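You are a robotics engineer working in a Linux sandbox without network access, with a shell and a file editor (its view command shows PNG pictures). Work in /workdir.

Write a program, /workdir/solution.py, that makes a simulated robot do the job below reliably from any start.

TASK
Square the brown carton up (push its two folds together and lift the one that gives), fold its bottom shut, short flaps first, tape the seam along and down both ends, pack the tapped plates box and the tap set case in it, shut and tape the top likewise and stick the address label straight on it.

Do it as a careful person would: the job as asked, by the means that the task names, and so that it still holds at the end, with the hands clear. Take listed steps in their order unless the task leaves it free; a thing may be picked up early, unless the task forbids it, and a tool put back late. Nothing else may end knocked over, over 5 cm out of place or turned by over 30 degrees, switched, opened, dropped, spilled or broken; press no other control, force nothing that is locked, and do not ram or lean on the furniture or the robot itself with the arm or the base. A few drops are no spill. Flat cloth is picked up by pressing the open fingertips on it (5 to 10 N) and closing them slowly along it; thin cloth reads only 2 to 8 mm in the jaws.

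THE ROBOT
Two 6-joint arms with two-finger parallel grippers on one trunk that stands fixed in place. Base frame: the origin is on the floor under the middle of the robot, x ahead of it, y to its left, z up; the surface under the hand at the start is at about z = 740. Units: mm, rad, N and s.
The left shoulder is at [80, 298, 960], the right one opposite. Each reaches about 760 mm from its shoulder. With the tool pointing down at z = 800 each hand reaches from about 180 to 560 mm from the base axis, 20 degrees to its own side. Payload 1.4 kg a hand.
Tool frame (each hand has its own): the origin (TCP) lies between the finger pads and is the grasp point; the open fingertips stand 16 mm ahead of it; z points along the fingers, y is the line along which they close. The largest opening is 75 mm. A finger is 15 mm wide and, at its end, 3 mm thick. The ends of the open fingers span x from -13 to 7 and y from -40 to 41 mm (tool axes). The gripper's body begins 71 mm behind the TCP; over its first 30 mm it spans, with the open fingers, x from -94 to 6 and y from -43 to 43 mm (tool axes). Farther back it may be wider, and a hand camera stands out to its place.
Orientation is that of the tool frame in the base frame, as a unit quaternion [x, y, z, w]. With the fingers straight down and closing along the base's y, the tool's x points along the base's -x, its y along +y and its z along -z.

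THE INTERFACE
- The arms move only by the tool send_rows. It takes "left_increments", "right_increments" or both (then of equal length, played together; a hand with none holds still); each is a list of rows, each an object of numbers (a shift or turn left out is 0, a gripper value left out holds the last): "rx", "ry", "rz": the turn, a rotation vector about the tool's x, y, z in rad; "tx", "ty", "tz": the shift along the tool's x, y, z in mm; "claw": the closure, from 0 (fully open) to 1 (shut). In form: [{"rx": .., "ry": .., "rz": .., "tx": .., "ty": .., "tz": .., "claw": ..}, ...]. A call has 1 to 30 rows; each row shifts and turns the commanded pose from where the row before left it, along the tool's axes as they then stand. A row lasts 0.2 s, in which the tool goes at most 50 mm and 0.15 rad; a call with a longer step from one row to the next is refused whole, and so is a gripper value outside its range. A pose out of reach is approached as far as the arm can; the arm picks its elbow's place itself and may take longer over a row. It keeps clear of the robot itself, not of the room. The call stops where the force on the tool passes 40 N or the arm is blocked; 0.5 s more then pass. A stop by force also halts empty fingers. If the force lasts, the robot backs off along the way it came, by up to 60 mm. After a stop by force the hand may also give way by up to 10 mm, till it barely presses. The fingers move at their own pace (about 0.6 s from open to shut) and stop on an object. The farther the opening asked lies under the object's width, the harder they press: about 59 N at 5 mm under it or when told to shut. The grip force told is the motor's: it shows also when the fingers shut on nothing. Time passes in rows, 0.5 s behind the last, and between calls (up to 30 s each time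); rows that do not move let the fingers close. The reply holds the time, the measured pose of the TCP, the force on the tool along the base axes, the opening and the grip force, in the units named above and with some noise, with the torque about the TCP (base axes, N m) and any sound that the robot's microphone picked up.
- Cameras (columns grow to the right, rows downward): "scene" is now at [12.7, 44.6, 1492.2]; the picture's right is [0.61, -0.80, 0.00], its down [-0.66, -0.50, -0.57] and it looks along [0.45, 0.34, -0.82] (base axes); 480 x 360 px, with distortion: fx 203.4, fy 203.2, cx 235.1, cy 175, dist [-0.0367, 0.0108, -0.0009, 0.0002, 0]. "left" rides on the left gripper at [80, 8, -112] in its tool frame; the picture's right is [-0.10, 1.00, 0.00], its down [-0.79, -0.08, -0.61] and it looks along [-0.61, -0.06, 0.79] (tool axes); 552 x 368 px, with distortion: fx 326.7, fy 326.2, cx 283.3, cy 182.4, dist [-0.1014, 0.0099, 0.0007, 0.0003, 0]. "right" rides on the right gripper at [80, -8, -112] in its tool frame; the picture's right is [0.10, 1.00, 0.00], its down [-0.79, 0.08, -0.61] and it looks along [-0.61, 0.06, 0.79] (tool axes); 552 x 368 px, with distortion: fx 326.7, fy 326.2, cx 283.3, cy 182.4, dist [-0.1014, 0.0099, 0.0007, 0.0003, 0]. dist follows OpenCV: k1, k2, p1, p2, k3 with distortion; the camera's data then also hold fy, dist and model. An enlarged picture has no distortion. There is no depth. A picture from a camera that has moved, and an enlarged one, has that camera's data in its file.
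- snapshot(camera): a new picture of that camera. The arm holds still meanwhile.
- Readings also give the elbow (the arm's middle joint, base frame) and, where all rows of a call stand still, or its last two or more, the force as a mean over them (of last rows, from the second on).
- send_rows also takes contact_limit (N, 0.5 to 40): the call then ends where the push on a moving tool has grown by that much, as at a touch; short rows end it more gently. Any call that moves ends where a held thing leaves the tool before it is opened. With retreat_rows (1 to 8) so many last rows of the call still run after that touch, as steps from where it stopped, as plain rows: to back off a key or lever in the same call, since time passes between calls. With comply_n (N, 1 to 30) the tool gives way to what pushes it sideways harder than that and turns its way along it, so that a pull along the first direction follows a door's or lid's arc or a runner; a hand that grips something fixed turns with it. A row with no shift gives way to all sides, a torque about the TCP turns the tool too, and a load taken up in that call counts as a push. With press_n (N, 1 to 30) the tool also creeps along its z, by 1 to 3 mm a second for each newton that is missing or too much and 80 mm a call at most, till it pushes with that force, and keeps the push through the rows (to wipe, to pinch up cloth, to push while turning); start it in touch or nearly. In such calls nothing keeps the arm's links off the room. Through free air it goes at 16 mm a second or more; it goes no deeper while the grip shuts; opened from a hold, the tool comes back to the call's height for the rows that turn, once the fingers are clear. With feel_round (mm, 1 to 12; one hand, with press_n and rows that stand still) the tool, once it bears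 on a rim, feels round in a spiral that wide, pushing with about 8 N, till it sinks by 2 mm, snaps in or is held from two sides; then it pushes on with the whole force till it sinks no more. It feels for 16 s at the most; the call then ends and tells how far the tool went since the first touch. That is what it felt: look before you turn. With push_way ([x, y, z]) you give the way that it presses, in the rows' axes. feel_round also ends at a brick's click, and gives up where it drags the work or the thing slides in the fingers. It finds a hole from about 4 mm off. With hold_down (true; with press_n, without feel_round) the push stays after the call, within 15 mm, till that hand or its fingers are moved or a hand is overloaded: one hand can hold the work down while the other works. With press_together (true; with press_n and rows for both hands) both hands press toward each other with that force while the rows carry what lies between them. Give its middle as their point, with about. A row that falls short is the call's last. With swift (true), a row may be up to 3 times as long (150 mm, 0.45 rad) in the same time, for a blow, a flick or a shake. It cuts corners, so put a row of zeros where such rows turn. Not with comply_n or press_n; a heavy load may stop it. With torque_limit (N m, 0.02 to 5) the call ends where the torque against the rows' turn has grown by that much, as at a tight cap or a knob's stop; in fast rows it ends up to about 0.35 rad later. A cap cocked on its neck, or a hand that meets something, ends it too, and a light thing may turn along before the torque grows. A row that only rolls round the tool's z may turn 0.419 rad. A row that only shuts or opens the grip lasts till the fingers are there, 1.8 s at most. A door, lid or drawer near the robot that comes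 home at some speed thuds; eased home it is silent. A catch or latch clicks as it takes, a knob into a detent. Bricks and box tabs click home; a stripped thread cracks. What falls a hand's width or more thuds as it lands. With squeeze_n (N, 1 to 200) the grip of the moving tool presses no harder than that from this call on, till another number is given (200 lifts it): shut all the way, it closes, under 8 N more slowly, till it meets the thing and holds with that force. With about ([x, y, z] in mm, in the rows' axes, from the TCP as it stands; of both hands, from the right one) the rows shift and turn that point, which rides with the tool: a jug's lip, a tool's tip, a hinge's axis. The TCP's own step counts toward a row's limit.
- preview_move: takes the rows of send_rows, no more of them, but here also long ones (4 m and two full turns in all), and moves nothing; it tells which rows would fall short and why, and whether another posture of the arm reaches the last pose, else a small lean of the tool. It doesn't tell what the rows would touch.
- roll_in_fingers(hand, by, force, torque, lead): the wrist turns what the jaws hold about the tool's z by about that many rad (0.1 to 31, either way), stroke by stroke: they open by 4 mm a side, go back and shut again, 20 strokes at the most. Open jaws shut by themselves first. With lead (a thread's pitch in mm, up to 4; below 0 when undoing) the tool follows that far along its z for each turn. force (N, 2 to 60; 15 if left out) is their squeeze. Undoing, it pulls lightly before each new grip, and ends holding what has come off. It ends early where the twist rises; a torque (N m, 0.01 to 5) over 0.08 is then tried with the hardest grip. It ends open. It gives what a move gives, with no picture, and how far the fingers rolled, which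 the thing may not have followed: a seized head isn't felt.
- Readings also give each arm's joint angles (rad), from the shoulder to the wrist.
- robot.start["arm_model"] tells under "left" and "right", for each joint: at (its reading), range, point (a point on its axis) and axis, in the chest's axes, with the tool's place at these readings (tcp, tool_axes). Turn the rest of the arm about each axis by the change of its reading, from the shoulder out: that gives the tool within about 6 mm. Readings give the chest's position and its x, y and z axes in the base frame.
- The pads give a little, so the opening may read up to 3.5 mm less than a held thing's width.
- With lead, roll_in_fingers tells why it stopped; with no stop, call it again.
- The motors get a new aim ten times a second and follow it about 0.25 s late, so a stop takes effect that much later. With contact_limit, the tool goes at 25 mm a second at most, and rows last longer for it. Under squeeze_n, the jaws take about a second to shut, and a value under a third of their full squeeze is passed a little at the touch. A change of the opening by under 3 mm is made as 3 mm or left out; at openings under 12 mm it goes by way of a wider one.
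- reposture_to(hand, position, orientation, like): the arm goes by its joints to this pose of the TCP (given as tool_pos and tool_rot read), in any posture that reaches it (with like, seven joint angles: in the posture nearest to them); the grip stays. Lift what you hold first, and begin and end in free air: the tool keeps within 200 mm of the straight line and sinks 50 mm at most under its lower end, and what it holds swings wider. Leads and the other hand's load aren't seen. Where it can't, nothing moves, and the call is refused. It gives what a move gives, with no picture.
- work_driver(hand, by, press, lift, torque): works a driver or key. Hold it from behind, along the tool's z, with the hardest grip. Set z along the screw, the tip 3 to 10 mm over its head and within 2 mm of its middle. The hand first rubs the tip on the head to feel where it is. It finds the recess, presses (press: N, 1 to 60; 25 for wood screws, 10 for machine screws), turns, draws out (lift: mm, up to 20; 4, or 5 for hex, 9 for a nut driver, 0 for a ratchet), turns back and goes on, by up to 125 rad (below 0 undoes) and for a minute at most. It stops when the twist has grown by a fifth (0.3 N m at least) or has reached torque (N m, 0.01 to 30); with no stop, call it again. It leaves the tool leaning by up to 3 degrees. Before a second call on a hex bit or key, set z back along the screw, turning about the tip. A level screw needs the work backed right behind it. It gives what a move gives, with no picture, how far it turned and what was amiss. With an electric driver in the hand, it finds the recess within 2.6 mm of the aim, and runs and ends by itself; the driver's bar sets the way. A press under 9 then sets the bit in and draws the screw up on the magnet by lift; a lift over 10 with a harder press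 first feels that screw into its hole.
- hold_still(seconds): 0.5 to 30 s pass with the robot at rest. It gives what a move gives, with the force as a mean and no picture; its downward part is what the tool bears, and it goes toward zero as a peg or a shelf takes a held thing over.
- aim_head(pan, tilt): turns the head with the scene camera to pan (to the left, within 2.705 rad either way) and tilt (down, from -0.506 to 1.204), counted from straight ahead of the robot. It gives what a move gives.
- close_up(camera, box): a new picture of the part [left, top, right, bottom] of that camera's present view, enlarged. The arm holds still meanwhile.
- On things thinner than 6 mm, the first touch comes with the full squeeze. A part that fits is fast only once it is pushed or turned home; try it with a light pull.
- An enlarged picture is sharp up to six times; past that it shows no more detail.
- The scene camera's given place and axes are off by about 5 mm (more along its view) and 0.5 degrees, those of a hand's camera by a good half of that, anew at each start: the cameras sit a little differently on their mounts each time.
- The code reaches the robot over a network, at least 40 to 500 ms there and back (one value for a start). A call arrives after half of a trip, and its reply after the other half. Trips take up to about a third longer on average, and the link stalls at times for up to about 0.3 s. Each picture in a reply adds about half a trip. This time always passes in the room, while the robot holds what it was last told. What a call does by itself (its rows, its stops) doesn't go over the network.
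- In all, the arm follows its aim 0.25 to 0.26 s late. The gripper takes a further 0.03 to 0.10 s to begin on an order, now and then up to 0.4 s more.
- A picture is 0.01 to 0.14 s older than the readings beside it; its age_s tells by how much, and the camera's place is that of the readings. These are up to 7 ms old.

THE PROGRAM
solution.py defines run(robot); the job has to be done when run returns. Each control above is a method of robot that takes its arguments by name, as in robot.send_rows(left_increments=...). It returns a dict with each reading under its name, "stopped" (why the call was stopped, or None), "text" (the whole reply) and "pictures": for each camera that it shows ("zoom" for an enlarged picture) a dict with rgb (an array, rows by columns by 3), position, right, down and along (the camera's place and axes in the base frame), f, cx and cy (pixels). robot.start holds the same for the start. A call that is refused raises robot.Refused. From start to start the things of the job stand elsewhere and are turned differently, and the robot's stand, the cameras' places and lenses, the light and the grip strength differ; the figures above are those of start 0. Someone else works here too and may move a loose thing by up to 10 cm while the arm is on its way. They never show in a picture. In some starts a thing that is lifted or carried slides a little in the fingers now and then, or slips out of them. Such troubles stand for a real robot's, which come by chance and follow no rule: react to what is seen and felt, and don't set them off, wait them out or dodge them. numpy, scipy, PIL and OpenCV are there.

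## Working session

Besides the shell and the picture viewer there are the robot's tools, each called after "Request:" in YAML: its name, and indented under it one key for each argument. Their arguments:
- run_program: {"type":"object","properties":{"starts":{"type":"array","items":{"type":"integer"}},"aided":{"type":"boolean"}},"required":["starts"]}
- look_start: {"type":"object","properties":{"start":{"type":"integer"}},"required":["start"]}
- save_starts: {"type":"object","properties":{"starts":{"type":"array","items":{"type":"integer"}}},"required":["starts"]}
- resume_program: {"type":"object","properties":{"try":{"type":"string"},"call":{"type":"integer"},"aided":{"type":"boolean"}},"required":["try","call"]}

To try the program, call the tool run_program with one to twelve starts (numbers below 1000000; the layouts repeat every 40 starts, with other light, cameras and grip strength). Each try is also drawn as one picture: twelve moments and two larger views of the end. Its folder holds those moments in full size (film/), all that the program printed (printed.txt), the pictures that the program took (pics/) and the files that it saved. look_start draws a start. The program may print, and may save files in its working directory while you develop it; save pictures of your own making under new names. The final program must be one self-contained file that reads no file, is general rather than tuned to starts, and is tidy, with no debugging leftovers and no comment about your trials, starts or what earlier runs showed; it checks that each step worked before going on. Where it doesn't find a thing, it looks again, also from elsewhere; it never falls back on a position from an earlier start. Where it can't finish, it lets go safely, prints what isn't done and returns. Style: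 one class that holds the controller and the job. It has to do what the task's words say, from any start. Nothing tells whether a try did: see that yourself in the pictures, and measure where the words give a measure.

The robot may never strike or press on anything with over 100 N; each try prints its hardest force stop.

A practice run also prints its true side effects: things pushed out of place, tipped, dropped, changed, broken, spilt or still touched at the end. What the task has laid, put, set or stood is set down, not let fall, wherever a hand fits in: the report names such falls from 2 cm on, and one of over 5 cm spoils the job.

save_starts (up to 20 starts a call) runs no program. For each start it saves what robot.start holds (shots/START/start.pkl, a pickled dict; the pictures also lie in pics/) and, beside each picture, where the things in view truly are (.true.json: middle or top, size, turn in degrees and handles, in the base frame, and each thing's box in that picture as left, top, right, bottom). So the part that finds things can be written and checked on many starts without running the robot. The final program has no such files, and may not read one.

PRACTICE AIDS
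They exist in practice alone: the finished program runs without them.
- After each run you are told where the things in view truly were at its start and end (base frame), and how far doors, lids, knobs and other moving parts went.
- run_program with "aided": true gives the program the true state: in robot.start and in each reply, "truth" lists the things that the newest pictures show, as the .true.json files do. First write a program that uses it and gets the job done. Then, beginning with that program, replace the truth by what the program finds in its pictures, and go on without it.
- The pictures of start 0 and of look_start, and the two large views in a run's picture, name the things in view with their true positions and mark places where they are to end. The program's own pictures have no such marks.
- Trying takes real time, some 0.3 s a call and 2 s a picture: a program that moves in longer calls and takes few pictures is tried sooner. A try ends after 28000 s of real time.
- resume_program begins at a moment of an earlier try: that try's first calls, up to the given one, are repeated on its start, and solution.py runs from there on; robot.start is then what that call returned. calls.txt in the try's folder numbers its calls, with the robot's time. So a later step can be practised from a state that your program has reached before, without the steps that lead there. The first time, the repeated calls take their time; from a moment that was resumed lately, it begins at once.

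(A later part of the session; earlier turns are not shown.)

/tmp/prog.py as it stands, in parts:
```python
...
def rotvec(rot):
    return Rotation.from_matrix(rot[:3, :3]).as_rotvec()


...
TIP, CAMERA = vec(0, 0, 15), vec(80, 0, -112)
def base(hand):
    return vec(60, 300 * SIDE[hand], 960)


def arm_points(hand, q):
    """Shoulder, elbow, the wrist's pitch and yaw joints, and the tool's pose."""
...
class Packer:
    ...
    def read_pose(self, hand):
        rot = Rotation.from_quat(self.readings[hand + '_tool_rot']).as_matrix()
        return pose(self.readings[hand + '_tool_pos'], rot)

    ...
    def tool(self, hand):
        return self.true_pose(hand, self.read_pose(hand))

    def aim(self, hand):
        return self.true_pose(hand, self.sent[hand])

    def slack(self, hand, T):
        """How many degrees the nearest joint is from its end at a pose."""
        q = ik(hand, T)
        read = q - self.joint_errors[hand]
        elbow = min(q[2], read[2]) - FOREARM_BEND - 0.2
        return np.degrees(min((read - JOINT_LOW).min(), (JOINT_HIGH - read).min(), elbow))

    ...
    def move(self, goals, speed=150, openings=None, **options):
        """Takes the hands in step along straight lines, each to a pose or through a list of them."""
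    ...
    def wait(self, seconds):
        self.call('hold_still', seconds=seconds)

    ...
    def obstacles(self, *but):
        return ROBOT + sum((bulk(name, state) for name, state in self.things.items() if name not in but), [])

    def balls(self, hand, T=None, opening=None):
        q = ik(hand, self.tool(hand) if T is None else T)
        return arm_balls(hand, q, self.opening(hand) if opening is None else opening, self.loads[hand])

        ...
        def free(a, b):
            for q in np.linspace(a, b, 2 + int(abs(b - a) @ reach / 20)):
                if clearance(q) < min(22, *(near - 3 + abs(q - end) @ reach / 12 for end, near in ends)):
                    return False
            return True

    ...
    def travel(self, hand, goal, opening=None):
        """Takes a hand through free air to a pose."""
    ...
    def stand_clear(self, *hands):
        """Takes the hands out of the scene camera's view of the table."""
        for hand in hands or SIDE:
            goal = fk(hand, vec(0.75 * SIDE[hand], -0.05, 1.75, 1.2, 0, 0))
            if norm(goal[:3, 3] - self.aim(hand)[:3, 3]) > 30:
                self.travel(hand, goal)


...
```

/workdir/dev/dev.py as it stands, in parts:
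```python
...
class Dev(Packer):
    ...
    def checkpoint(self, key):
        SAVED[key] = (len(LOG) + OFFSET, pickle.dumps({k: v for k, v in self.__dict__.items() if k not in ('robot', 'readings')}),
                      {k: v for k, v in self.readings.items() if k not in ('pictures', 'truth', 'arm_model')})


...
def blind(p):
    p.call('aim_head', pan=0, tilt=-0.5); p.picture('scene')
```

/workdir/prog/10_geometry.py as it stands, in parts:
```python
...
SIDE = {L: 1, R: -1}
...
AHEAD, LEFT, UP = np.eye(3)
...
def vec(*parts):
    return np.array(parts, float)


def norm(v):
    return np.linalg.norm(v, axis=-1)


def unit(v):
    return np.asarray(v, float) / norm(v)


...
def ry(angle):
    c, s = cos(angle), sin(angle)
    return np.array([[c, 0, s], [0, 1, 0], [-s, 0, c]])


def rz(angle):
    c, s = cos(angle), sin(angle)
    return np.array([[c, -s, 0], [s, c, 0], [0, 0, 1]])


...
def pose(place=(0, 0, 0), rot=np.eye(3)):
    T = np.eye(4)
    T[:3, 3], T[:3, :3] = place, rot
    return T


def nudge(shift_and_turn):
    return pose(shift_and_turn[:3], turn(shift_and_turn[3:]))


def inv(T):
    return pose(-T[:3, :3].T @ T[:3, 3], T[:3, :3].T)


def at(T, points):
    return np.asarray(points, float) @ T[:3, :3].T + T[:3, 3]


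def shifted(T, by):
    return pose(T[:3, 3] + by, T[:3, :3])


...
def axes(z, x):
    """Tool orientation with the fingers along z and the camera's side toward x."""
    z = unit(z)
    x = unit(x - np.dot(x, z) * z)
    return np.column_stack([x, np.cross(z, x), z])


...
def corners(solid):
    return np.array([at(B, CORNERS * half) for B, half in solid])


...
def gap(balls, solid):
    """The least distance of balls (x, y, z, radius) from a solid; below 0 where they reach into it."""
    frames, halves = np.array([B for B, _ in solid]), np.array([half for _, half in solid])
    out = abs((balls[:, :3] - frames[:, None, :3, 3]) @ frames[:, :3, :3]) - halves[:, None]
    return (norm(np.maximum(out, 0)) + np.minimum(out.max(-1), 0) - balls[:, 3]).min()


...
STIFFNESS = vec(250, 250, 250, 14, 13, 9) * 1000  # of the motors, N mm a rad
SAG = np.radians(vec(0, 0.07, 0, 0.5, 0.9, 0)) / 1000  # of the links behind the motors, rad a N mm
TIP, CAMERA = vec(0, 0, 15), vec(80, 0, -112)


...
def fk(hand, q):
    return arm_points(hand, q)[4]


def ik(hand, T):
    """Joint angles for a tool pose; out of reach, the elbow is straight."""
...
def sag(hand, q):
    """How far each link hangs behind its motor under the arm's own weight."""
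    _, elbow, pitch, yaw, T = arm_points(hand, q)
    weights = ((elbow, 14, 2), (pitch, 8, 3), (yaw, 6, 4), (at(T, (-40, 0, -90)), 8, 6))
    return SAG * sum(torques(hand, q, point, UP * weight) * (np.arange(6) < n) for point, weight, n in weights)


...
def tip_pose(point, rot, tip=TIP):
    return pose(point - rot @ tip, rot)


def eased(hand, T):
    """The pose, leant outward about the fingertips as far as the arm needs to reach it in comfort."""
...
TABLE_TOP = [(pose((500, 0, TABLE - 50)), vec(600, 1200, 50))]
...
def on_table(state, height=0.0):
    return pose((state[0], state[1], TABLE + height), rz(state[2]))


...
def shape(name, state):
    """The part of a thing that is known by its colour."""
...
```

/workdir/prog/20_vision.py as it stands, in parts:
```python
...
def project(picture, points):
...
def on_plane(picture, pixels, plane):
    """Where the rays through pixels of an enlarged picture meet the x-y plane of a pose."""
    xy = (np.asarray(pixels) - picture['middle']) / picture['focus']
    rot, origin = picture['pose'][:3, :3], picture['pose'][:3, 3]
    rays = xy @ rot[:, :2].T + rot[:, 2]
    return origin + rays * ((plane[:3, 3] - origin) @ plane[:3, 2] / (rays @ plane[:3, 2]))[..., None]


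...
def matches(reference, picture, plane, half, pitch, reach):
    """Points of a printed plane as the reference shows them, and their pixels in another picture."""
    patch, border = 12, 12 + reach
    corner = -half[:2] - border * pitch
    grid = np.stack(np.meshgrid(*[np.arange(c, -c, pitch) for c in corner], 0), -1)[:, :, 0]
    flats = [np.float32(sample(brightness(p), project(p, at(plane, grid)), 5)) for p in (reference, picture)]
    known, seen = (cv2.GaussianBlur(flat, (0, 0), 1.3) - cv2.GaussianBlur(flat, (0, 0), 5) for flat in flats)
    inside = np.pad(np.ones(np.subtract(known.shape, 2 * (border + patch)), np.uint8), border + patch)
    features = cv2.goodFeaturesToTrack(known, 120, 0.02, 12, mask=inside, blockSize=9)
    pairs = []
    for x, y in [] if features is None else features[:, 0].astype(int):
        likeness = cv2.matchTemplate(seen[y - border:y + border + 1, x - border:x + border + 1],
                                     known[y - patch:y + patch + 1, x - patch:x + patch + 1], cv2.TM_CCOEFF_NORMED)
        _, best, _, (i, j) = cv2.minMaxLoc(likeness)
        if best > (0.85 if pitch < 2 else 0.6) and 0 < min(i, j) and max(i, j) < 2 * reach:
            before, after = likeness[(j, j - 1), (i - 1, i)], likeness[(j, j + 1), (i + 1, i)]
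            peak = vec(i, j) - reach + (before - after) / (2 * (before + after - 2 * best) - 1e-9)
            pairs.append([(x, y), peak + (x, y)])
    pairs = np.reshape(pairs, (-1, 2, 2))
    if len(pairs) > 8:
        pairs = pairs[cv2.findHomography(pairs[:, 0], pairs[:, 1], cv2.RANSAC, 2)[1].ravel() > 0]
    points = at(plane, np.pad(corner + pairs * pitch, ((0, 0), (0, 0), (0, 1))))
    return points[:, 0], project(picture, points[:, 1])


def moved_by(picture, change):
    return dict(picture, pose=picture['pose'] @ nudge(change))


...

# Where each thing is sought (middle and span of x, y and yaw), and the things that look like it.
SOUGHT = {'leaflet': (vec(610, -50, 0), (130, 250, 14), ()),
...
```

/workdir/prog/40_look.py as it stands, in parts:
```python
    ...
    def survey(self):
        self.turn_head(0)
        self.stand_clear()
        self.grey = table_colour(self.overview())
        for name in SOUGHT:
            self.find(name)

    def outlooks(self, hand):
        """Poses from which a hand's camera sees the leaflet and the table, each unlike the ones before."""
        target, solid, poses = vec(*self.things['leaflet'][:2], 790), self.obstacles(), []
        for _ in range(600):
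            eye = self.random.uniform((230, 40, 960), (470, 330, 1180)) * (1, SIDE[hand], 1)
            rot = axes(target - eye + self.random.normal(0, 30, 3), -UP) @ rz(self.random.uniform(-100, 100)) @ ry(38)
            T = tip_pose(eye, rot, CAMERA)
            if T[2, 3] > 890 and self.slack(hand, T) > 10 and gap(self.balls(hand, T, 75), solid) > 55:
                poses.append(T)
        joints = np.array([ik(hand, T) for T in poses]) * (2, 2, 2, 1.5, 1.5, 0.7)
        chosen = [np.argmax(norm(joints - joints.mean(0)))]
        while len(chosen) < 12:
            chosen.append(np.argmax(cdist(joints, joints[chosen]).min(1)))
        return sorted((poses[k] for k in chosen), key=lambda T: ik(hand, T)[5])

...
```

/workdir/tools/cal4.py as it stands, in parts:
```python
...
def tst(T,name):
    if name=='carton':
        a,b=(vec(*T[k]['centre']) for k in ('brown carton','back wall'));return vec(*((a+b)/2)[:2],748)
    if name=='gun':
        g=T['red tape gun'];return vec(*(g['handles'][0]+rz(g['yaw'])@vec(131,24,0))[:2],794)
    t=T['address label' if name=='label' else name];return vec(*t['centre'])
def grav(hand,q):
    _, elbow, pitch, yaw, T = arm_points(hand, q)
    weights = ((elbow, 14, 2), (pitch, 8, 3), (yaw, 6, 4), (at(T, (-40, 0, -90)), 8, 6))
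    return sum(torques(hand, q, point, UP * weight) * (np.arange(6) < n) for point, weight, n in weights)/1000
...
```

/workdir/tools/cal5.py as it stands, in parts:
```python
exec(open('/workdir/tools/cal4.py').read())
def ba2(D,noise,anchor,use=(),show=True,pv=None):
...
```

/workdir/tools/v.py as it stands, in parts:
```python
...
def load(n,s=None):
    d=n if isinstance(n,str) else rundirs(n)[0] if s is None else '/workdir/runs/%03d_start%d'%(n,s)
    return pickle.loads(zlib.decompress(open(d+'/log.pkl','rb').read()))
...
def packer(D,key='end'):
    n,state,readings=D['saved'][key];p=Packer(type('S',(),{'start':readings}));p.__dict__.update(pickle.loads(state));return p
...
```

View /workdir/view/a.png

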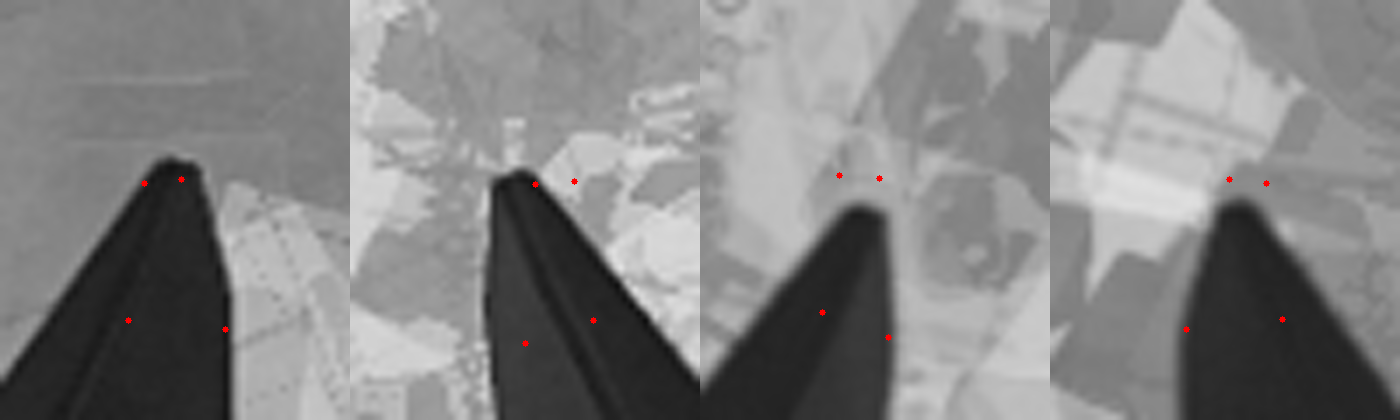

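```bash
cd /workdir && python3 - <<'EOF'
p='/workdir/prog/20_vision.py';s=open(p).read()
a=s.index("def moved_by");b=s.index("# Where each thing is sought")
s=s[:a]+'''def sighting(sheet, picture, rounds):
    """Pixels of a printed sheet (picture, plane, half sizes), and the same in a hand's picture."""
    reference, plane, half = sheet

    def moved(change):
        return dict(picture, pose=picture['pose'] @ nudge(change))

    for pitch, reach in rounds:
        points, pixels = matches(reference, picture, plane, half, pitch, reach)
        if len(points) < 5:
            return None
        picture = moved(least_squares(lambda change: np.r_[(project(moved(change), points) - pixels).ravel(),
                                                           change / 3], np.zeros(6)).x)
    return project(reference, points), pixels


def fingertips(pictures):
    """Pixels of the open fingers' tips, from pictures of one hand that have their pose in its frame."""
    steady = np.percentile([picture['rgb'].mean(-1) for picture in pictures], 70, axis=0)
    tips = []
    for x, y in project(pictures[0], OPEN_TIPS).astype(int) - 25:
        window = steady[y:y + 60, x:x + 50]
        rows, columns = np.nonzero(binary_opening(window < (np.percentile(window, 3) + np.median(window)) / 2))
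        tips.append((x + columns[rows < rows.min() + 3].mean(), y + rows.min() - 0.5))
    return np.array(tips)


def adjustment(sheets, views):
    """The errors of the joints and of the cameras' mounts under which all views of the sheets agree."""
    arm = [1, 1, 1, 3, 3, 3, 2, 2, 3, 0.3, 0.3, 0.3]
    usual = vec(5, 5, 8, 0.5, 0.5, 0.5, *arm, *arm, 0, 0, 20, 5, 5, 0)
    play = np.diag(np.radians([0.05, 0.05, 0.05, 0.25, 0.25, 0.35]))
    pictures = {hand: [view['picture'] for view in views if view['hand'] == hand] for hand in SIDE}
    if min(map(len, pictures.values())) < 3:
        raise RuntimeError("the hands' cameras do not see the leaflet")
    tips = {hand: fingertips(pictures[hand]) for hand in SIDE}

    def errors(shares):
        scene, left_joints, left, right_joints, right, leaflet = np.split(shares * usual, 6)
        return ({L: np.radians(left_joints), R: np.radians(right_joints)},
                {'scene': nudge(scene), L: nudge(left), R: nudge(right)}, {'leaflet': nudge(leaflet)})

    def miss(view, joints, mounts, tilts, played=0):
        hand, picture, (there, here) = view['hand'], view['picture'], view['pixels']
        reference, plane, _ = sheets[view['name']]
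        points = on_plane(dict(reference, pose=reference['given'] @ mounts['scene']), there,
                          plane @ tilts.get(view['name'], np.eye(4)))
        camera = fk(hand, view['joints'] + joints[hand] + played) @ picture['pose'] @ mounts[hand]
        return (project(dict(picture, pose=camera), points) - here).ravel() * 7 / np.sqrt(len(here) + 30)

    def misfit(shares):
        joints, mounts, tilts = errors(shares)
        misses = [(project(dict(first, pose=first['pose'] @ mounts[hand]), OPEN_TIPS) - tips[hand]).ravel()
                  for hand, (first, *_) in pictures.items()]
        for view, effect in zip(views, effects):
            whole = miss(view, joints, mounts, tilts)
            played = np.linalg.solve(effect @ effect.T + np.eye(6), effect @ whole)
            misses += [whole - played @ effect, played]
        misses = np.concatenate(misses)
        return np.r_[misses / (1 + misses ** 2) ** 0.25, shares]

    shares = np.zeros(len(usual))
    for _ in range(2):
        guess = errors(shares)
        effects = [np.array([miss(view, *guess, step) for step in play]) - miss(view, *guess) for view in views]
        fit = least_squares(misfit, shares, ftol=1e-3)
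        shares = fit.x
    print('cost %.1f' % (fit.cost / len(views)), len(views))
    if fit.cost > 100 * len(views):
        raise RuntimeError('the cameras do not agree')
    return errors(shares)[:2]


'''+s[b:]
s=s.replace("corner = -half[:2] - border * pitch","corner = -half[:2] - (border + patch) * pitch")
open(p,'w').write(s)
p='/workdir/prog/40_look.py';s=open(p).read()
a=s.index("    def outlooks")
s=s[:a]+'''    def outlooks(self, hand, plane, count):
        """Poses from which a hand's camera sees the middle of a plane, each unlike the others."""
        solid, poses = self.obstacles() + TABLE_TOP, []
        for _ in range(700):
            eye = self.random.uniform((200, -20, 880), (520, 420, 1160)) * (1, SIDE[hand], 1)
            sight = unit(plane[:3, 3] - eye)
            T = tip_pose(eye, axes(sight, AHEAD) @ rz(self.random.uniform(0, 360)) @ ry(24), CAMERA)
            if (sight @ plane[:3, 2] < -0.65 and 170 < norm(plane[:3, 3] - eye) < 480 and self.slack(hand, T) > 10
                    and gap(self.balls(hand, T, 75), solid) > 55):
                poses.append(T)
        if len(poses) <= count:
            return poses
        joints = np.array([ik(hand, T) for T in poses]) * (2, 2, 2, 1.5, 1.5, 0.7)
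        chosen = [np.argmax(norm(joints - joints.mean(0)))]
        while len(chosen) < count:
            chosen.append(np.argmax(cdist(joints, joints[chosen]).min(1)))
        return sorted((poses[k] for k in chosen), key=lambda T: ik(hand, T)[5])

    def views_of(self, hand, name, sheet, count):
        for T in self.outlooks(hand, sheet[1], count):
            self.travel(hand, T, 75)
            self.wait(0.5)
            picture, read = self.picture(hand), self.read_pose(hand)
            pixels = sighting(sheet, picture, ((3, 36), (1.5, 14), (1, 5))[name != 'leaflet':])
            if pixels:
                yield {'hand': hand, 'name': name, 'joints': ik(hand, read) - sag(hand, ik(hand, read)),
                       'picture': dict(picture, pose=inv(read) @ picture['given']), 'pixels': pixels}

    def calibrate(self):
        """Finds the errors of the joints and the cameras' mounts from flat things that all the cameras see."""
        self.survey()
        sheets, views = {}, []
        for tour in ({L: {'leaflet': 7}, R: {'leaflet': 7}}, {L: {'carton': 5, 'tap set case': 3}, R: {'carton': 6}}):
            for name in tour[L]:
                B, half = shape(name, self.things[name])[0]
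                if name == 'carton':
                    B, half = on_table(self.things[name], 6), vec(120, 174, 5)
                sheets[name] = self.view(corners([(B, half)]), 25), B @ pose(UP * half[2]), half - 12 * (name != 'carton')
            for hand, counts in tour.items():
                for name, count in counts.items():
                    views += self.views_of(hand, name, sheets[name], count)
                self.stand_clear(hand)
            self.dbg = sheets, views
            self.joint_errors, self.mount_errors = adjustment(sheets, views)
            self.survey()
            errors(self)
'''
open(p,'w').write(s)
p='/workdir/prog/10_geometry.py';s=open(p).read()
s=s.replace("TIP, CAMERA = vec(0, 0, 15), vec(80, 0, -112)","TIP, CAMERA = vec(0, 0, 15), vec(80, 0, -112)\nOPEN_TIPS = np.array([(6.7, -39, 16), (6.7, 39, 16)])").replace("vec(0, 0.07, 0, 0.5, 0.9, 0)","vec(0, 0.055, 0, 0.45, 0.65, 0)")
open(p,'w').write(s)
EOF
cat > exp/d2.py <<'EOF'
def experiment(p):
    p.calibrate();print([np.degrees(p.joint_errors[h]) for h in SIDE],*[v['name'][0]+str(len(v['pixels'][0])) for v in p.dbg[1]])
    p.checkpoint('cal');del p.dbg;p.checkpoint(1)
    for h in SIDE:
        k=p.things['carton'];P=at(on_table(k),(0,SIDE[h]*40-60,0));rot=axes(-UP+0.2*LEFT*-SIDE[h],-AHEAD)
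        p.travel(h,eased(h,tip_pose(P+UP*50,rot)),0);o=[]
        for z in (20,17,14,11,8,5):
            p.move({h:eased(h,tip_pose(P+UP*z,rot))},40);o.append(at(p.tool(h),[(7,0,16),(-5,0,16)])[:,2].min()-740)
        print(h,np.array(o));p.move({h:shifted(p.aim(h),UP*30)});p.stand_clear(h)
    blind(p)
EOF
./build exp/d2.py
```

```text
(no output)
```

Request:
run_program:
  starts: [0,3,5]
  aided: true

```text
start 0: the program ran to its end; ended at 264 s after 160 calls; force stops 0; side effects: none; picture: runs/042_start0/film.png
truly, at the start (base frame, mm): brown carton middle [467.0, 84.0, 742.0], turned -106.0 degrees; tapped plates box middle [304.0, 335.0, 762.0], turned 59.0 degrees; brown carton inside top [429.0, 95.0, 813.0], turned -106.0 degrees; tap set case middle [484.0, 260.0, 754.0], turned 171.0 degrees; address label middle [638.0, 216.0, 815.0], turned -59.0 degrees; brown carton back bottom flap middle [350.0, -28.0, 751.0], turned to 0.0 degrees (shut 90.0, open 0.0); brown carton back wall middle [429.0, -51.0, 751.0], turned to 178.0 degrees (shut 90.0, open 0.0); brown carton front bottom flap middle [389.0, 106.0, 742.0], turned to 0.0 degrees (shut 90.0, open 0.0); brown carton left bottom flap middle [401.0, 134.0, 748.0], turned to 0.0 degrees (shut 90.0, open 0.0); brown carton back top flap middle [507.0, -73.0, 751.0], turned to 0.0 degrees (shut 90.0, open 0.0); brown carton left wall middle [475.0, 113.0, 748.0], turned to 2.0 degrees (shut 90.0, open 0.0); thick washer middle [213.0, 501.0, 774.0], turned 0.0 degrees; brown carton front top flap middle [545.0, 61.0, 742.0], turned to 0.0 degrees (shut 90.0, open 0.0); brown carton left top flap middle [550.0, 92.0, 748.0], turned to 0.0 degrees (shut 90.0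, open 0.0); jig parts board middle [183.0, 615.0, 759.0], turned 0.0 degrees; label feeder middle [660.0, 229.0, 777.0], turned -59.0 degrees
truly, at the end (base frame, mm): tapped plates box middle [304.0, 335.0, 762.0], turned 59.0 degrees; brown carton inside top [429.0, 95.0, 814.0], turned -106.0 degrees; tap set case middle [484.0, 260.0, 754.0], turned 171.0 degrees; address label middle [638.0, 216.0, 815.0], turned -59.0 degrees; jig parts board middle [183.0, 615.0, 759.0], turned 0.0 degrees; red tape gun middle [500.0, -362.0, 769.0], turned 2.0 degrees
truly, parts that move: brown carton back bottom flap turns from 90 (shut) to 0 (open) degrees: 0 at the start, 0 to 0 on the way, 0 at the end; brown carton back wall turns from 90 (shut) to 0 (open) degrees: 178 at the start, 178 to 178 on the way, 178 at the end; brown carton front bottom flap turns from 90 (shut) to 0 (open) degrees: 0 at the start, 0 to 0 on the way, -0 at the end; brown carton left bottom flap turns from 90 (shut) to 0 (open) degrees: 0 at the start, 0 to 0 on the way, 0 at the end; brown carton back top flap turns from 90 (shut) to 0 (open) degrees: 0 at the start, 0 to 0 on the way, 0 at the end; brown carton left wall turns from 90 (shut) to 0 (open) degrees: 2 at the start, 2 to 2 on the way, 2 at the end; brown carton front top flap turns from 90 (shut) to 0 (open) degrees: 0 at the start, 0 to 0 on the way, -0 at the end; brown carton left top flap turns from 90 (shut) to 0 (open) degrees: 0 at the start, 0 to 0 on the way, 0 at the end
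cost 4.7 14
label [-10.2  -7.8  -0.3] gun [-14.4   1.    0.6] carton [-9.  -2.6 -0.7] tap se [-7.9 -4.7 -1.1] tapped [-4.8 -4.7 -0.3] 
cost 4.0 22
label [-12.8  -6.9  -0.6] gun [-15.2   4.5   0.5] carton [-10.6  -1.9  -0.6] tap se [-10.   -4.3  -1. ] tapped [-6.9 -4.4 -0.2] 
[array([-0.2, -0.1,  0.3,  0.7, -0.8,  1.6]), array([-1.4,  0.3,  0. ,  2.7,  2.8, -0.4])] l91 l107 l99 l72 l70 l57 l83 l84 l88 l75 l94 l104 l98 l93 c8 c9 t11 t11 c7 c5 c7 c7
left [20.5 17.6 13.8 10.3  8.4  8.1]
right [19.7 16.8 13.4 10.2  8.2  6.4]
calls 160 pics 74 cpu 16

start 3: the program ran to its end; ended at 288 s after 160 calls; force stops 0; side effects: none; picture: runs/042_start3/film.png
truly, at the start (base frame, mm): brown carton middle [389.0, -120.0, 742.0], turned -83.0 degrees; tapped plates box middle [368.0, 230.0, 762.0], turned 86.0 degrees; brown carton inside top [349.0, -125.0, 813.0], turned -83.0 degrees; tap set case middle [467.0, 98.0, 754.0], turned -8.0 degrees; address label middle [495.0, 268.0, 815.0], turned -94.0 degrees; knurled thumb nut middle [213.0, 508.0, 773.0], turned 0.0 degrees; thick washer middle [213.0, 451.0, 774.0], turned 0.0 degrees; brown carton left bottom flap middle [308.0, -100.0, 748.0], turned to 0.0 degrees (shut 90.0, open 0.0); brown carton front bottom flap middle [308.0, -130.0, 742.0], turned to 0.0 degrees (shut 90.0, open 0.0); jig parts board middle [183.0, 565.0, 759.0], turned 0.0 degrees; brown carton left wall middle [385.0, -90.0, 748.0], turned to 2.0 degrees (shut 90.0, open 0.0); brown carton left top flap middle [462.0, -81.0, 748.0], turned to 0.0 degrees (shut 90.0, open 0.0); brown carton back bottom flap middle [325.0, -269.0, 751.0], turned to 0.0 degrees (shut 90.0, open 0.0); brown carton front top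 flap middle [469.0, -110.0, 742.0], turned to 0.0 degrees (shut 90.0, open 0.0); brown carton back wall middle [406.0, -259.0, 751.0], turned to 178.0 degrees (shut 90.0, open 0.0); brown carton back top flap middle [486.0, -249.0, 751.0], turned to 0.0 degrees (shut 90.0, open 0.0)
truly, at the end (base frame, mm): brown carton middle [389.0, -121.0, 742.0], turned -83.0 degrees; tapped plates box middle [368.0, 230.0, 762.0], turned 86.0 degrees; tap set case middle [467.0, 98.0, 754.0], turned -8.0 degrees; address label middle [495.0, 268.0, 815.0], turned -94.0 degrees; brown carton back bottom flap middle [325.0, -270.0, 751.0], turned to 0.0 degrees (shut 90.0, open 0.0); red tape gun middle [488.0, -427.0, 769.0], turned 9.0 degrees; brown carton right wall middle [410.0, -290.0, 744.0], turned to 2.0 degrees (shut 90.0, open 0.0); brown carton back wall middle [406.0, -260.0, 751.0], turned to 178.0 degrees (shut 90.0, open 0.0); brown carton back top flap middle [487.0, -250.0, 751.0], turned to 0.0 degrees (shut 90.0, open 0.0); label feeder middle [521.0, 266.0, 777.0], turned -94.0 degrees; brown carton front bottom flap middle [308.0, -131.0, 742.0], turned to 0.0 degrees (shut 90.0, open 0.0)
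truly, parts that move: brown carton left bottom flap turns from 90 (shut) to 0 (open) degrees: 0 at the start, 0 to 0 on the way, 0 at the end; brown carton front bottom flap turns from 90 (shut) to 0 (open) degrees: 0 at the start, 0 to 0 on the way, 0 at the end; brown carton left wall turns from 90 (shut) to 0 (open) degrees: 2 at the start, 2 to 2 on the way, 2 at the end; brown carton left top flap turns from 90 (shut) to 0 (open) degrees: 0 at the start, 0 to 0 on the way, 0 at the end; brown carton back bottom flap turns from 90 (shut) to 0 (open) degrees: 0 at the start, 0 to 0 on the way, 0 at the end; brown carton front top flap turns from 90 (shut) to 0 (open) degrees: 0 at the start, 0 to 0 on the way, -0 at the end; brown carton back wall turns from 90 (shut) to 0 (open) degrees: 178 at the start, 178 to 178 on the way, 178 at the end; brown carton back top flap turns from 90 (shut) to 0 (open) degrees: 0 at the start, 0 to 0 on the way, 0 at the end
cost 2.1 14
label [-1.  -2.3 -0.2] gun [-1.4  8.3  2.1] carton [0.  0.6 0.1] tap se [0.8 0.4 0.5] tapped [ 0.4 -1.3 -0.4] 
cost 1.9 17
label [-0.7 -1.7 -0.2] gun [-1.3  8.7  2.1] carton [-0.1  2.2  0. ] tap se [0.8 0.8 0.5] tapped [ 0.4 -1.  -0.4] 
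[array([ 1. , -0.2,  0.5, -1.4, -2.4, -1.6]), array([-0.3, -0.3,  0.4, -1.7,  1. , -1.7])] l79 l90 l86 l85 l57 l86 l79 l63 l64 l93 l87 l83 l89 l39 c5 t11 t11
left [17.9 14.6 12.1 10.5  9.1  8.5]
right [20.1 16.6 14.  11.9  8.9  5.3]
calls 160 pics 74 cpu 15

start 5: the program ran to its end; ended at 253 s after 166 calls; force stops 0; side effects: none; picture: runs/042_start5/film.png
truly, at the start (base frame, mm): brown carton middle [443.0, -65.0, 742.0], turned -84.0 degrees; tapped plates box middle [319.0, 178.0, 762.0], turned 157.0 degrees; brown carton inside top [404.0, -69.0, 813.0], turned -84.0 degrees; tap set case middle [498.0, 132.0, 754.0], turned 133.0 degrees; address label middle [625.0, 240.0, 815.0], turned -73.0 degrees; brown carton left bottom flap middle [363.0, -44.0, 748.0], turned to 0.0 degrees (shut 90.0, open 0.0); brown carton front bottom flap middle [363.0, -74.0, 742.0], turned to 0.0 degrees (shut 90.0, open 0.0); brown carton back bottom flap middle [378.0, -213.0, 751.0], turned to 0.0 degrees (shut 90.0, open 0.0); brown carton left wall middle [440.0, -35.0, 748.0], turned to 2.0 degrees (shut 90.0, open 0.0); label feeder middle [650.0, 247.0, 777.0], turned -73.0 degrees; brown carton back wall middle [459.0, -204.0, 751.0], turned to 178.0 degrees (shut 90.0, open 0.0); brown carton left top flap middle [517.0, -26.0, 748.0], turned to 0.0 degrees (shut 90.0, open 0.0); brown carton front top flap middle [524.0, -56.0, 742.0], turned to 0.0 degrees (shut 90.0, open 0.0); brown carton back top flap middle [540.0, -195.0, 751.0], turned to 0.0 degrees (shut 90.0, open 0.0); knurled thumb nut middle [153.0, 508.0, 773.0], turned 0.0 degrees; red tape gun middle [478.0, -390.0, 769.0], turned 6.0 degrees
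truly, at the end (base frame, mm): brown carton middle [444.0, -65.0, 742.0], turned -84.0 degrees; tapped plates box middle [319.0, 178.0, 762.0], turned 157.0 degrees; brown carton inside top [404.0, -70.0, 813.0], turned -84.0 degrees; tap set case middle [498.0, 132.0, 754.0], turned 133.0 degrees; red tape gun middle [478.0, -390.0, 769.0], turned 6.0 degrees; brown carton back bottom flap middle [378.0, -213.0, 751.0], turned to 0.0 degrees (shut 90.0, open 0.0); brown carton right wall middle [463.0, -234.0, 744.0], turned to 2.0 degrees (shut 90.0, open 0.0); brown carton back wall middle [459.0, -204.0, 751.0], turned to 178.0 degrees (shut 90.0, open 0.0)
truly, parts that move: brown carton left bottom flap turns from 90 (shut) to 0 (open) degrees: 0 at the start, 0 to 0 on the way, 0 at the end; brown carton front bottom flap turns from 90 (shut) to 0 (open) degrees: 0 at the start, 0 to 0 on the way, -0 at the end; brown carton back bottom flap turns from 90 (shut) to 0 (open) degrees: 0 at the start, 0 to 0 on the way, 0 at the end; brown carton left wall turns from 90 (shut) to 0 (open) degrees: 2 at the start, 2 to 2 on the way, 2 at the end; brown carton back wall turns from 90 (shut) to 0 (open) degrees: 178 at the start, 178 to 178 on the way, 178 at the end; brown carton left top flap turns from 90 (shut) to 0 (open) degrees: 0 at the start, 0 to 0 on the way, 0 at the end; brown carton front top flap turns from 90 (shut) to 0 (open) degrees: 0 at the start, 0 to 0 on the way, -0 at the end; brown carton back top flap turns from 90 (shut) to 0 (open) degrees: 0 at the start, 0 to 0 on the way, 0 at the end
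cost 2.2 14
label [-16.4  -2.2  -0.6] gun [-12.6  11.7   1. ] carton [-8.9  3.4  0.6] tap se [-13.2  -0.5  -0.5] tapped [-9.5 -0.3  0.7] 
cost 2.9 23
label [-9.4 -0.2 -0.4] gun [-6.5 10.3  1.7] carton [-5.4  3.5  0.4] tap se [-8.   1.1 -0. ] tapped [-5.7  0.9  0.3] 
[array([-0.1, -0.1,  0.1,  0.8,  1.1,  2. ]), array([ 0.8, -0.6,  0.8, -0.6, -0.9, -2.2])] l71 l84 l83 l73 l77 l83 l55 l80 l78 l74 l91 l84 l87 l81 c11 c8 c6 t11 t11 c9 c6 c8 c6
left [18.3 15.3 11.9 10.   7.8  7.4]
right [20.4 17.1 14.3 11.5  9.6  6.2]
calls 166 pics 78 cpu 16
```

```bash
cd /workdir && cat > tools/cal6.py <<'EOF'
exec(open('/workdir/tools/cal4.py').read())
import inspect
src=open('/workdir/prog/20_vision.py').read();src=src[src.index('def adjustment'):src.index('# Where each')]
exec(src.replace('def adjustment(sheets, views)','def anchored(sheets, views, extra)').replace("        misses = np.concatenate(misses)\n        return np.r_[misses","        misses = np.concatenate(misses)\n        return np.r_[extra(mounts), misses"))
def anchor(D):
    p=packer(D,'cal');sheets,views=p.dbg;T=[q for q in D['pics'] if q['n']<=D['saved']['cal'][0]][-1]['truth']
    q0=sheets['leaflet'][0];cam=lambda m:dict(q0,pose=q0['given']@m['scene']);N=[n for n in list(p.things)[1:] if n!='gun' or GUN];X=np.array([tst(T,n) for n in N]);uv=project(cam(p.mount_errors),[vec(*p.things[n][:2],tst(T,n)[2]) for n in N])
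    return p,cam,anchored(sheets,views,lambda m:(project(cam(m),X)-uv).ravel()*2)
def compare(cam,free,true):
    for h in SIDE:
        o=[]
        for P in ((300,50,750),(480,100,750),(420,380,770),(400,-30,920),(500,0,860)):
            P=vec(*P)*(1,SIDE[h],1);seen=on_plane(cam(free[1]),project(cam(true[1]),P),pose(P));T=eased(h,tip_pose(seen,axes(-UP-.3*SIDE[h]*LEFT,-AHEAD)))
            o.append(at(fk(h,ik(h,T)-free[0][h]+true[0][h]),TIP)-P)
        print('  ',h[0],*o,np.degrees(true[0][h]))
GUN=False
EOF
python3 - <<'EOF'
exec(open('/workdir/tools/cal6.py').read())
for s in (0,3,5):
    D=load(42,s);p,cam,true=anchor(D);compare(cam,(p.joint_errors,p.mount_errors),true)
    M=true[1]['scene'];print(M[:3,3],np.degrees(rotvec(M)))
    pickle.dump(true,open('/tmp/true%d.pkl'%s,'wb'))
EOF
```

```text
cost 5.5 22
   l [-1.5 -2.4  3. ] [-4.3 -0.7  3.9] [-4.9 -1.1  2.9] [-3.3  0.8  4.3] [-5.2  0.8  4.7] [ 0.3 -0.4 -0.2  0.7 -0.7  2. ]
   r [-2.   1.7  2.5] [-4.8 -0.9  3. ] [-4.7 -2.5  2.1] [-4.2 -0.6  3.7] [-6.1 -1.5  3.9] [-1.5  0.3 -0.9  2.7  2.7 -0.8]
[-0.9 -6.6  2.9] [ 0.5 -0.3  0.5]
cost 2.2 17
   l [0.9 0.2 1.3] [ 0.1 -0.2  1.8] [ 0.6 -1.7  1.5] [-1.   0.9  1.8] [-1.1  0.5  2. ] [ 1.  -0.5  0.5 -1.3 -2.4 -1.6]
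   r [1.2 0.9 1.3] [0.2 0.7 1.8] [-0.2  2.4  1.5] [-0.6 -0.2  1.8] [-0.7 -0.   2. ] [-0.4 -0.5  0.4 -1.5  1.  -1.8]
[  0.6 -11.1   0.4] [-0.8  0.1 -0.1]
cost 3.7 23
   l [-2.1 -0.1  2.3] [-4.3  1.2  3. ] [-4.7  0.7  2.5] [-3.9  2.1  3.3] [-5.1  2.2  3.6] [-0.1 -0.3 -0.4  1.   1.2  2.3]
   r [-0.2  1.7  2.2] [-2.1  0.5  3. ] [-2.3  0.7  2.3] [-1.9 -0.   3.2] [-3.  -0.2  3.5] [ 0.4 -0.8  0.4 -0.5 -1.  -2.4]
[  4.9 -11.5  -4.5] [-0.1 -0.  -0.5]
```

```bash
cd /workdir && cat > tools/cal7.py <<'EOF'
exec(open('/workdir/tools/cal6.py').read())
EX=dict(sag=vec(0,.1,.1,.5,.5,0),bl=vec(0,0,0,.3,.3,.3),gain=np.ones(6),len=np.ones(3)*3,base=vec(4,4,4,.5,.5,0),K=vec(1,2,2,1))
def ba3(D,use,anchor=1,noise=vec(.03,.03,.03,.15,.15,.3),show=True):
    p=packer(D,'cal');sheets,views=p.dbg;T=[q for q in D['pics'] if q['n']<=D['saved']['cal'][0]][-1]['truth'];G=[grav(v['hand'],v['joints']) for v in views]
    q0=sheets['leaflet'][0];N=[n for n in list(p.things)[1:] if n!='gun'];X=np.array([tst(T,n) for n in N]);uv=project(dict(q0,pose=q0['given']@p.mount_errors['scene']),[vec(*p.things[n][:2],tst(T,n)[2]) for n in N])
    S=dict(scene=[5,5,8,.5,.5,.5],leaflet=[0,0,20,5,5,0],carton=vec(0,0,3,0,0,0)*('lev' in use),sK=vec(1,0,0,0)*('sK' in use))
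    for h in SIDE:S.update({h+'j':[1,1,1,3,3,3],h+'m':[2,2,3,.3,.3,.3],**{h+k:v*(k in use) for k,v in EX.items()}})
    sig=np.concatenate(list(S.values()));free=np.flatnonzero(sig);cuts=np.cumsum([len(v) for v in S.values()])[:-1]
    un=lambda x:dict(zip(S,np.split(np.bincount(free,x*sig[free],len(sig)),cuts)))
    pics={h:[v['picture'] for v in views if v['hand']==h] for h in SIDE};tips={h:fingertips(pics[h]) for h in SIDE};J={};NZ={}
    def mis(x):
        e=un(x);out=[(project(K(dict(P[0],pose=P[0]['pose']@nudge(e[h+'m'])),e[h+'K']),OPEN_TIPS)-tips[h]).ravel() for h,P in pics.items()]
        for k,(v,g) in enumerate(zip(views,G)):
            h,pic,(a,B)=v['hand'],v['picture'],v['pixels'];r,pl,_=sheets[v['name']]
            P=on_plane(K(dict(r,pose=r['given']@nudge(e['scene'])),e['sK']),a,pl@nudge(e.get(v['name'],np.zeros(6))));q=v['joints']
            q=q+np.radians(e[h+'j']-e[h+'sag']*g-e[h+'bl']*np.tanh(g/vec(1,1,1,.1,.1,.01))+e[h+'gain']*(q-(0,.2,1.8,.6,0,0)))
            A=arm_points(h,q);Bs=pose(base(h)+sum(unit(A[i+1]-A[i])*e[h+'len'][i] for i in range(3)))@nudge(e[h+'base'])@pose(-base(h))
            f=lambda q:(project(K(dict(pic,pose=Bs@fk(h,q)@pic['pose']@nudge(e[h+'m'])),e[h+'K']),P)-B).ravel()*15/np.sqrt(len(a)+30)
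            m=f(q)
            if k not in J:
                A=np.array([f(q+d)-m for d in np.diag(np.radians(noise))]).T;J[k]=A,np.linalg.solve(A.T@A+np.eye(6),A.T)
            n=-J[k][1]@m;m=m+J[k][0]@n;NZ[k]=n*noise;out+=[m/(1+m*m)**.25,n]
        if anchor:out.append((project(K(dict(q0,pose=q0['given']@nudge(e['scene'])),e['sK']),X)-uv).ravel()*2)
        return np.concatenate(out+[x])
    r=least_squares(mis,np.zeros(len(free)),ftol=1e-2);J.clear();r=least_squares(mis,r.x,ftol=1e-4);e=un(r.x);new=K(dict(q0,pose=q0['given']@nudge(e['scene'])),e['sK'])
    print(use,anchor,'cost %.1f'%r.cost,(on_plane(new,uv[1],pose(X[1]))-X[1])[:2],'lev %.1f'%e['carton'][2],*['%s %s'%(h[0]+k,e[h+k]) for k in use if k in EX and show for h in SIDE])
    return e,NZ,G,views
EOF
python3 - <<'EOF'
exec(open('/workdir/tools/cal7.py').read())
np.set_printoptions(precision=2)
for s in (0,3,5):
    D=load(42,s)
    ba3(D,['sag','bl','lev']);ba3(D,['sag','bl','lev'],0,show=False)
    for k in ('gain','len','base','K'):
        e=ba3(D,['sag','bl','lev',k],show=False)[0];print('       ',e[L+k],e[R+k])
EOF
```

```text
['sag', 'bl', 'lev'] 1 cost 348.1 [-2.09  0.31] lev 6.1 lsag [ 0.   -0.01  0.04  0.13 -1.02  0.  ] rsag [ 0.   -0.06  0.07 -0.38 -0.48  0.  ] lbl [ 0.    0.    0.   -0.28  0.16 -0.23] rbl [ 0.    0.    0.    0.22 -0.01 -0.35]
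['sag', 'bl', 'lev'] 0 cost 271.5 [-12.02  -1.24] lev -0.6
['sag', 'bl', 'lev', 'gain'] 1 cost 323.1 [-1.65  0.01] lev 5.0
        [ 0.08 -0.18  0.19  0.23  0.18  0.29] [ 0.08 -0.24  1.1   1.18  0.12  0.15]
['sag', 'bl', 'lev', 'len'] 1 cost 313.8 [-1.42 -0.03] lev 6.4
        [ 3.04 -0.91 -4.9 ] [3.38 1.22 0.56]
['sag', 'bl', 'lev', 'base'] 1 cost 269.1 [0.08 0.45] lev 2.9
        [ 3.35  1.84  2.59 -0.4  -0.69  0.  ] [ 8.8  -1.28 -0.52 -0.14 -1.08  0.  ]
['sag', 'bl', 'lev', 'K'] 1 cost 343.2 [-2.11  0.29] lev 5.9
        [ 0.2  -0.64 -0.89 -0.39] [-0.18 -0.2  -1.18 -0.18]
['sag', 'bl', 'lev'] 1 cost 93.4 [-0.1   0.71] lev 1.6 lsag [ 0.   -0.02 -0.   -0.31 -0.2   0.  ] rsag [ 0.   -0.    0.03 -0.04 -0.4   0.  ] lbl [ 0.    0.    0.   -0.01  0.03 -0.04] rbl [ 0.    0.    0.   -0.01  0.04 -0.17]
['sag', 'bl', 'lev'] 0 cost 85.1 [0.57 1.78] lev 1.9
['sag', 'bl', 'lev', 'gain'] 1 cost 85.2 [-0.25  0.3 ] lev 2.2
        [ 0.31  0.26  0.12  0.18  0.06 -0.02] [ 0.37  0.37  0.12  0.18  0.05 -0.09]
['sag', 'bl', 'lev', 'len'] 1 cost 90.5 [-0.15  0.57] lev 1.8
        [ 0.85 -0.66 -1.37] [ 0.8  -0.88 -0.92]
['sag', 'bl', 'lev', 'base'] 1 cost 77.0 [-0.36  0.24] lev 1.4
        [-3.66  1.67  2.28  0.07 -0.74  0.  ] [-2.72 -2.68  0.97  0.17 -0.59  0.  ]
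['sag', 'bl', 'lev', 'K'] 1 cost 89.2 [-0.2   0.53] lev 1.2
        [-0.13 -0.73 -0.99  0.05] [-0.21 -0.23 -1.51 -0.12]
['sag', 'bl', 'lev'] 1 cost 199.1 [0.15 0.99] lev 1.8 lsag [ 0.   -0.05  0.07  0.27 -0.43  0.  ] rsag [ 0.   -0.04  0.2  -0.43 -0.85  0.  ] lbl [ 0.    0.    0.    0.03  0.17 -0.17] rbl [ 0.    0.    0.   -0.4  -0.06 -0.25]
['sag', 'bl', 'lev'] 0 cost 165.7 [-4.42  3.89] lev -1.4
['sag', 'bl', 'lev', 'gain'] 1 cost 166.9 [0.19 0.52] lev 1.7
        [-0.18 -0.66  0.4   0.05 -0.52  0.03] [ 0.51 -0.77  0.28  0.16  0.32 -0.12]
['sag', 'bl', 'lev', 'len'] 1 cost 163.7 [0.38 0.21] lev 0.4
        [2.84 2.91 1.12] [3.79 1.21 2.48]
['sag', 'bl', 'lev', 'base'] 1 cost 113.6 [0.47 0.46] lev 3.4
        [ 2.8  -2.32 -0.74  0.12 -0.59  0.  ] [-2.39  2.49  0.92  0.21 -1.5   0.  ]
['sag', 'bl', 'lev', 'K'] 1 cost 193.9 [0.01 0.98] lev 1.6
        [ 0.59 -0.54 -0.01  0.32] [-0.21 -0.66 -0.97 -0.08]
```

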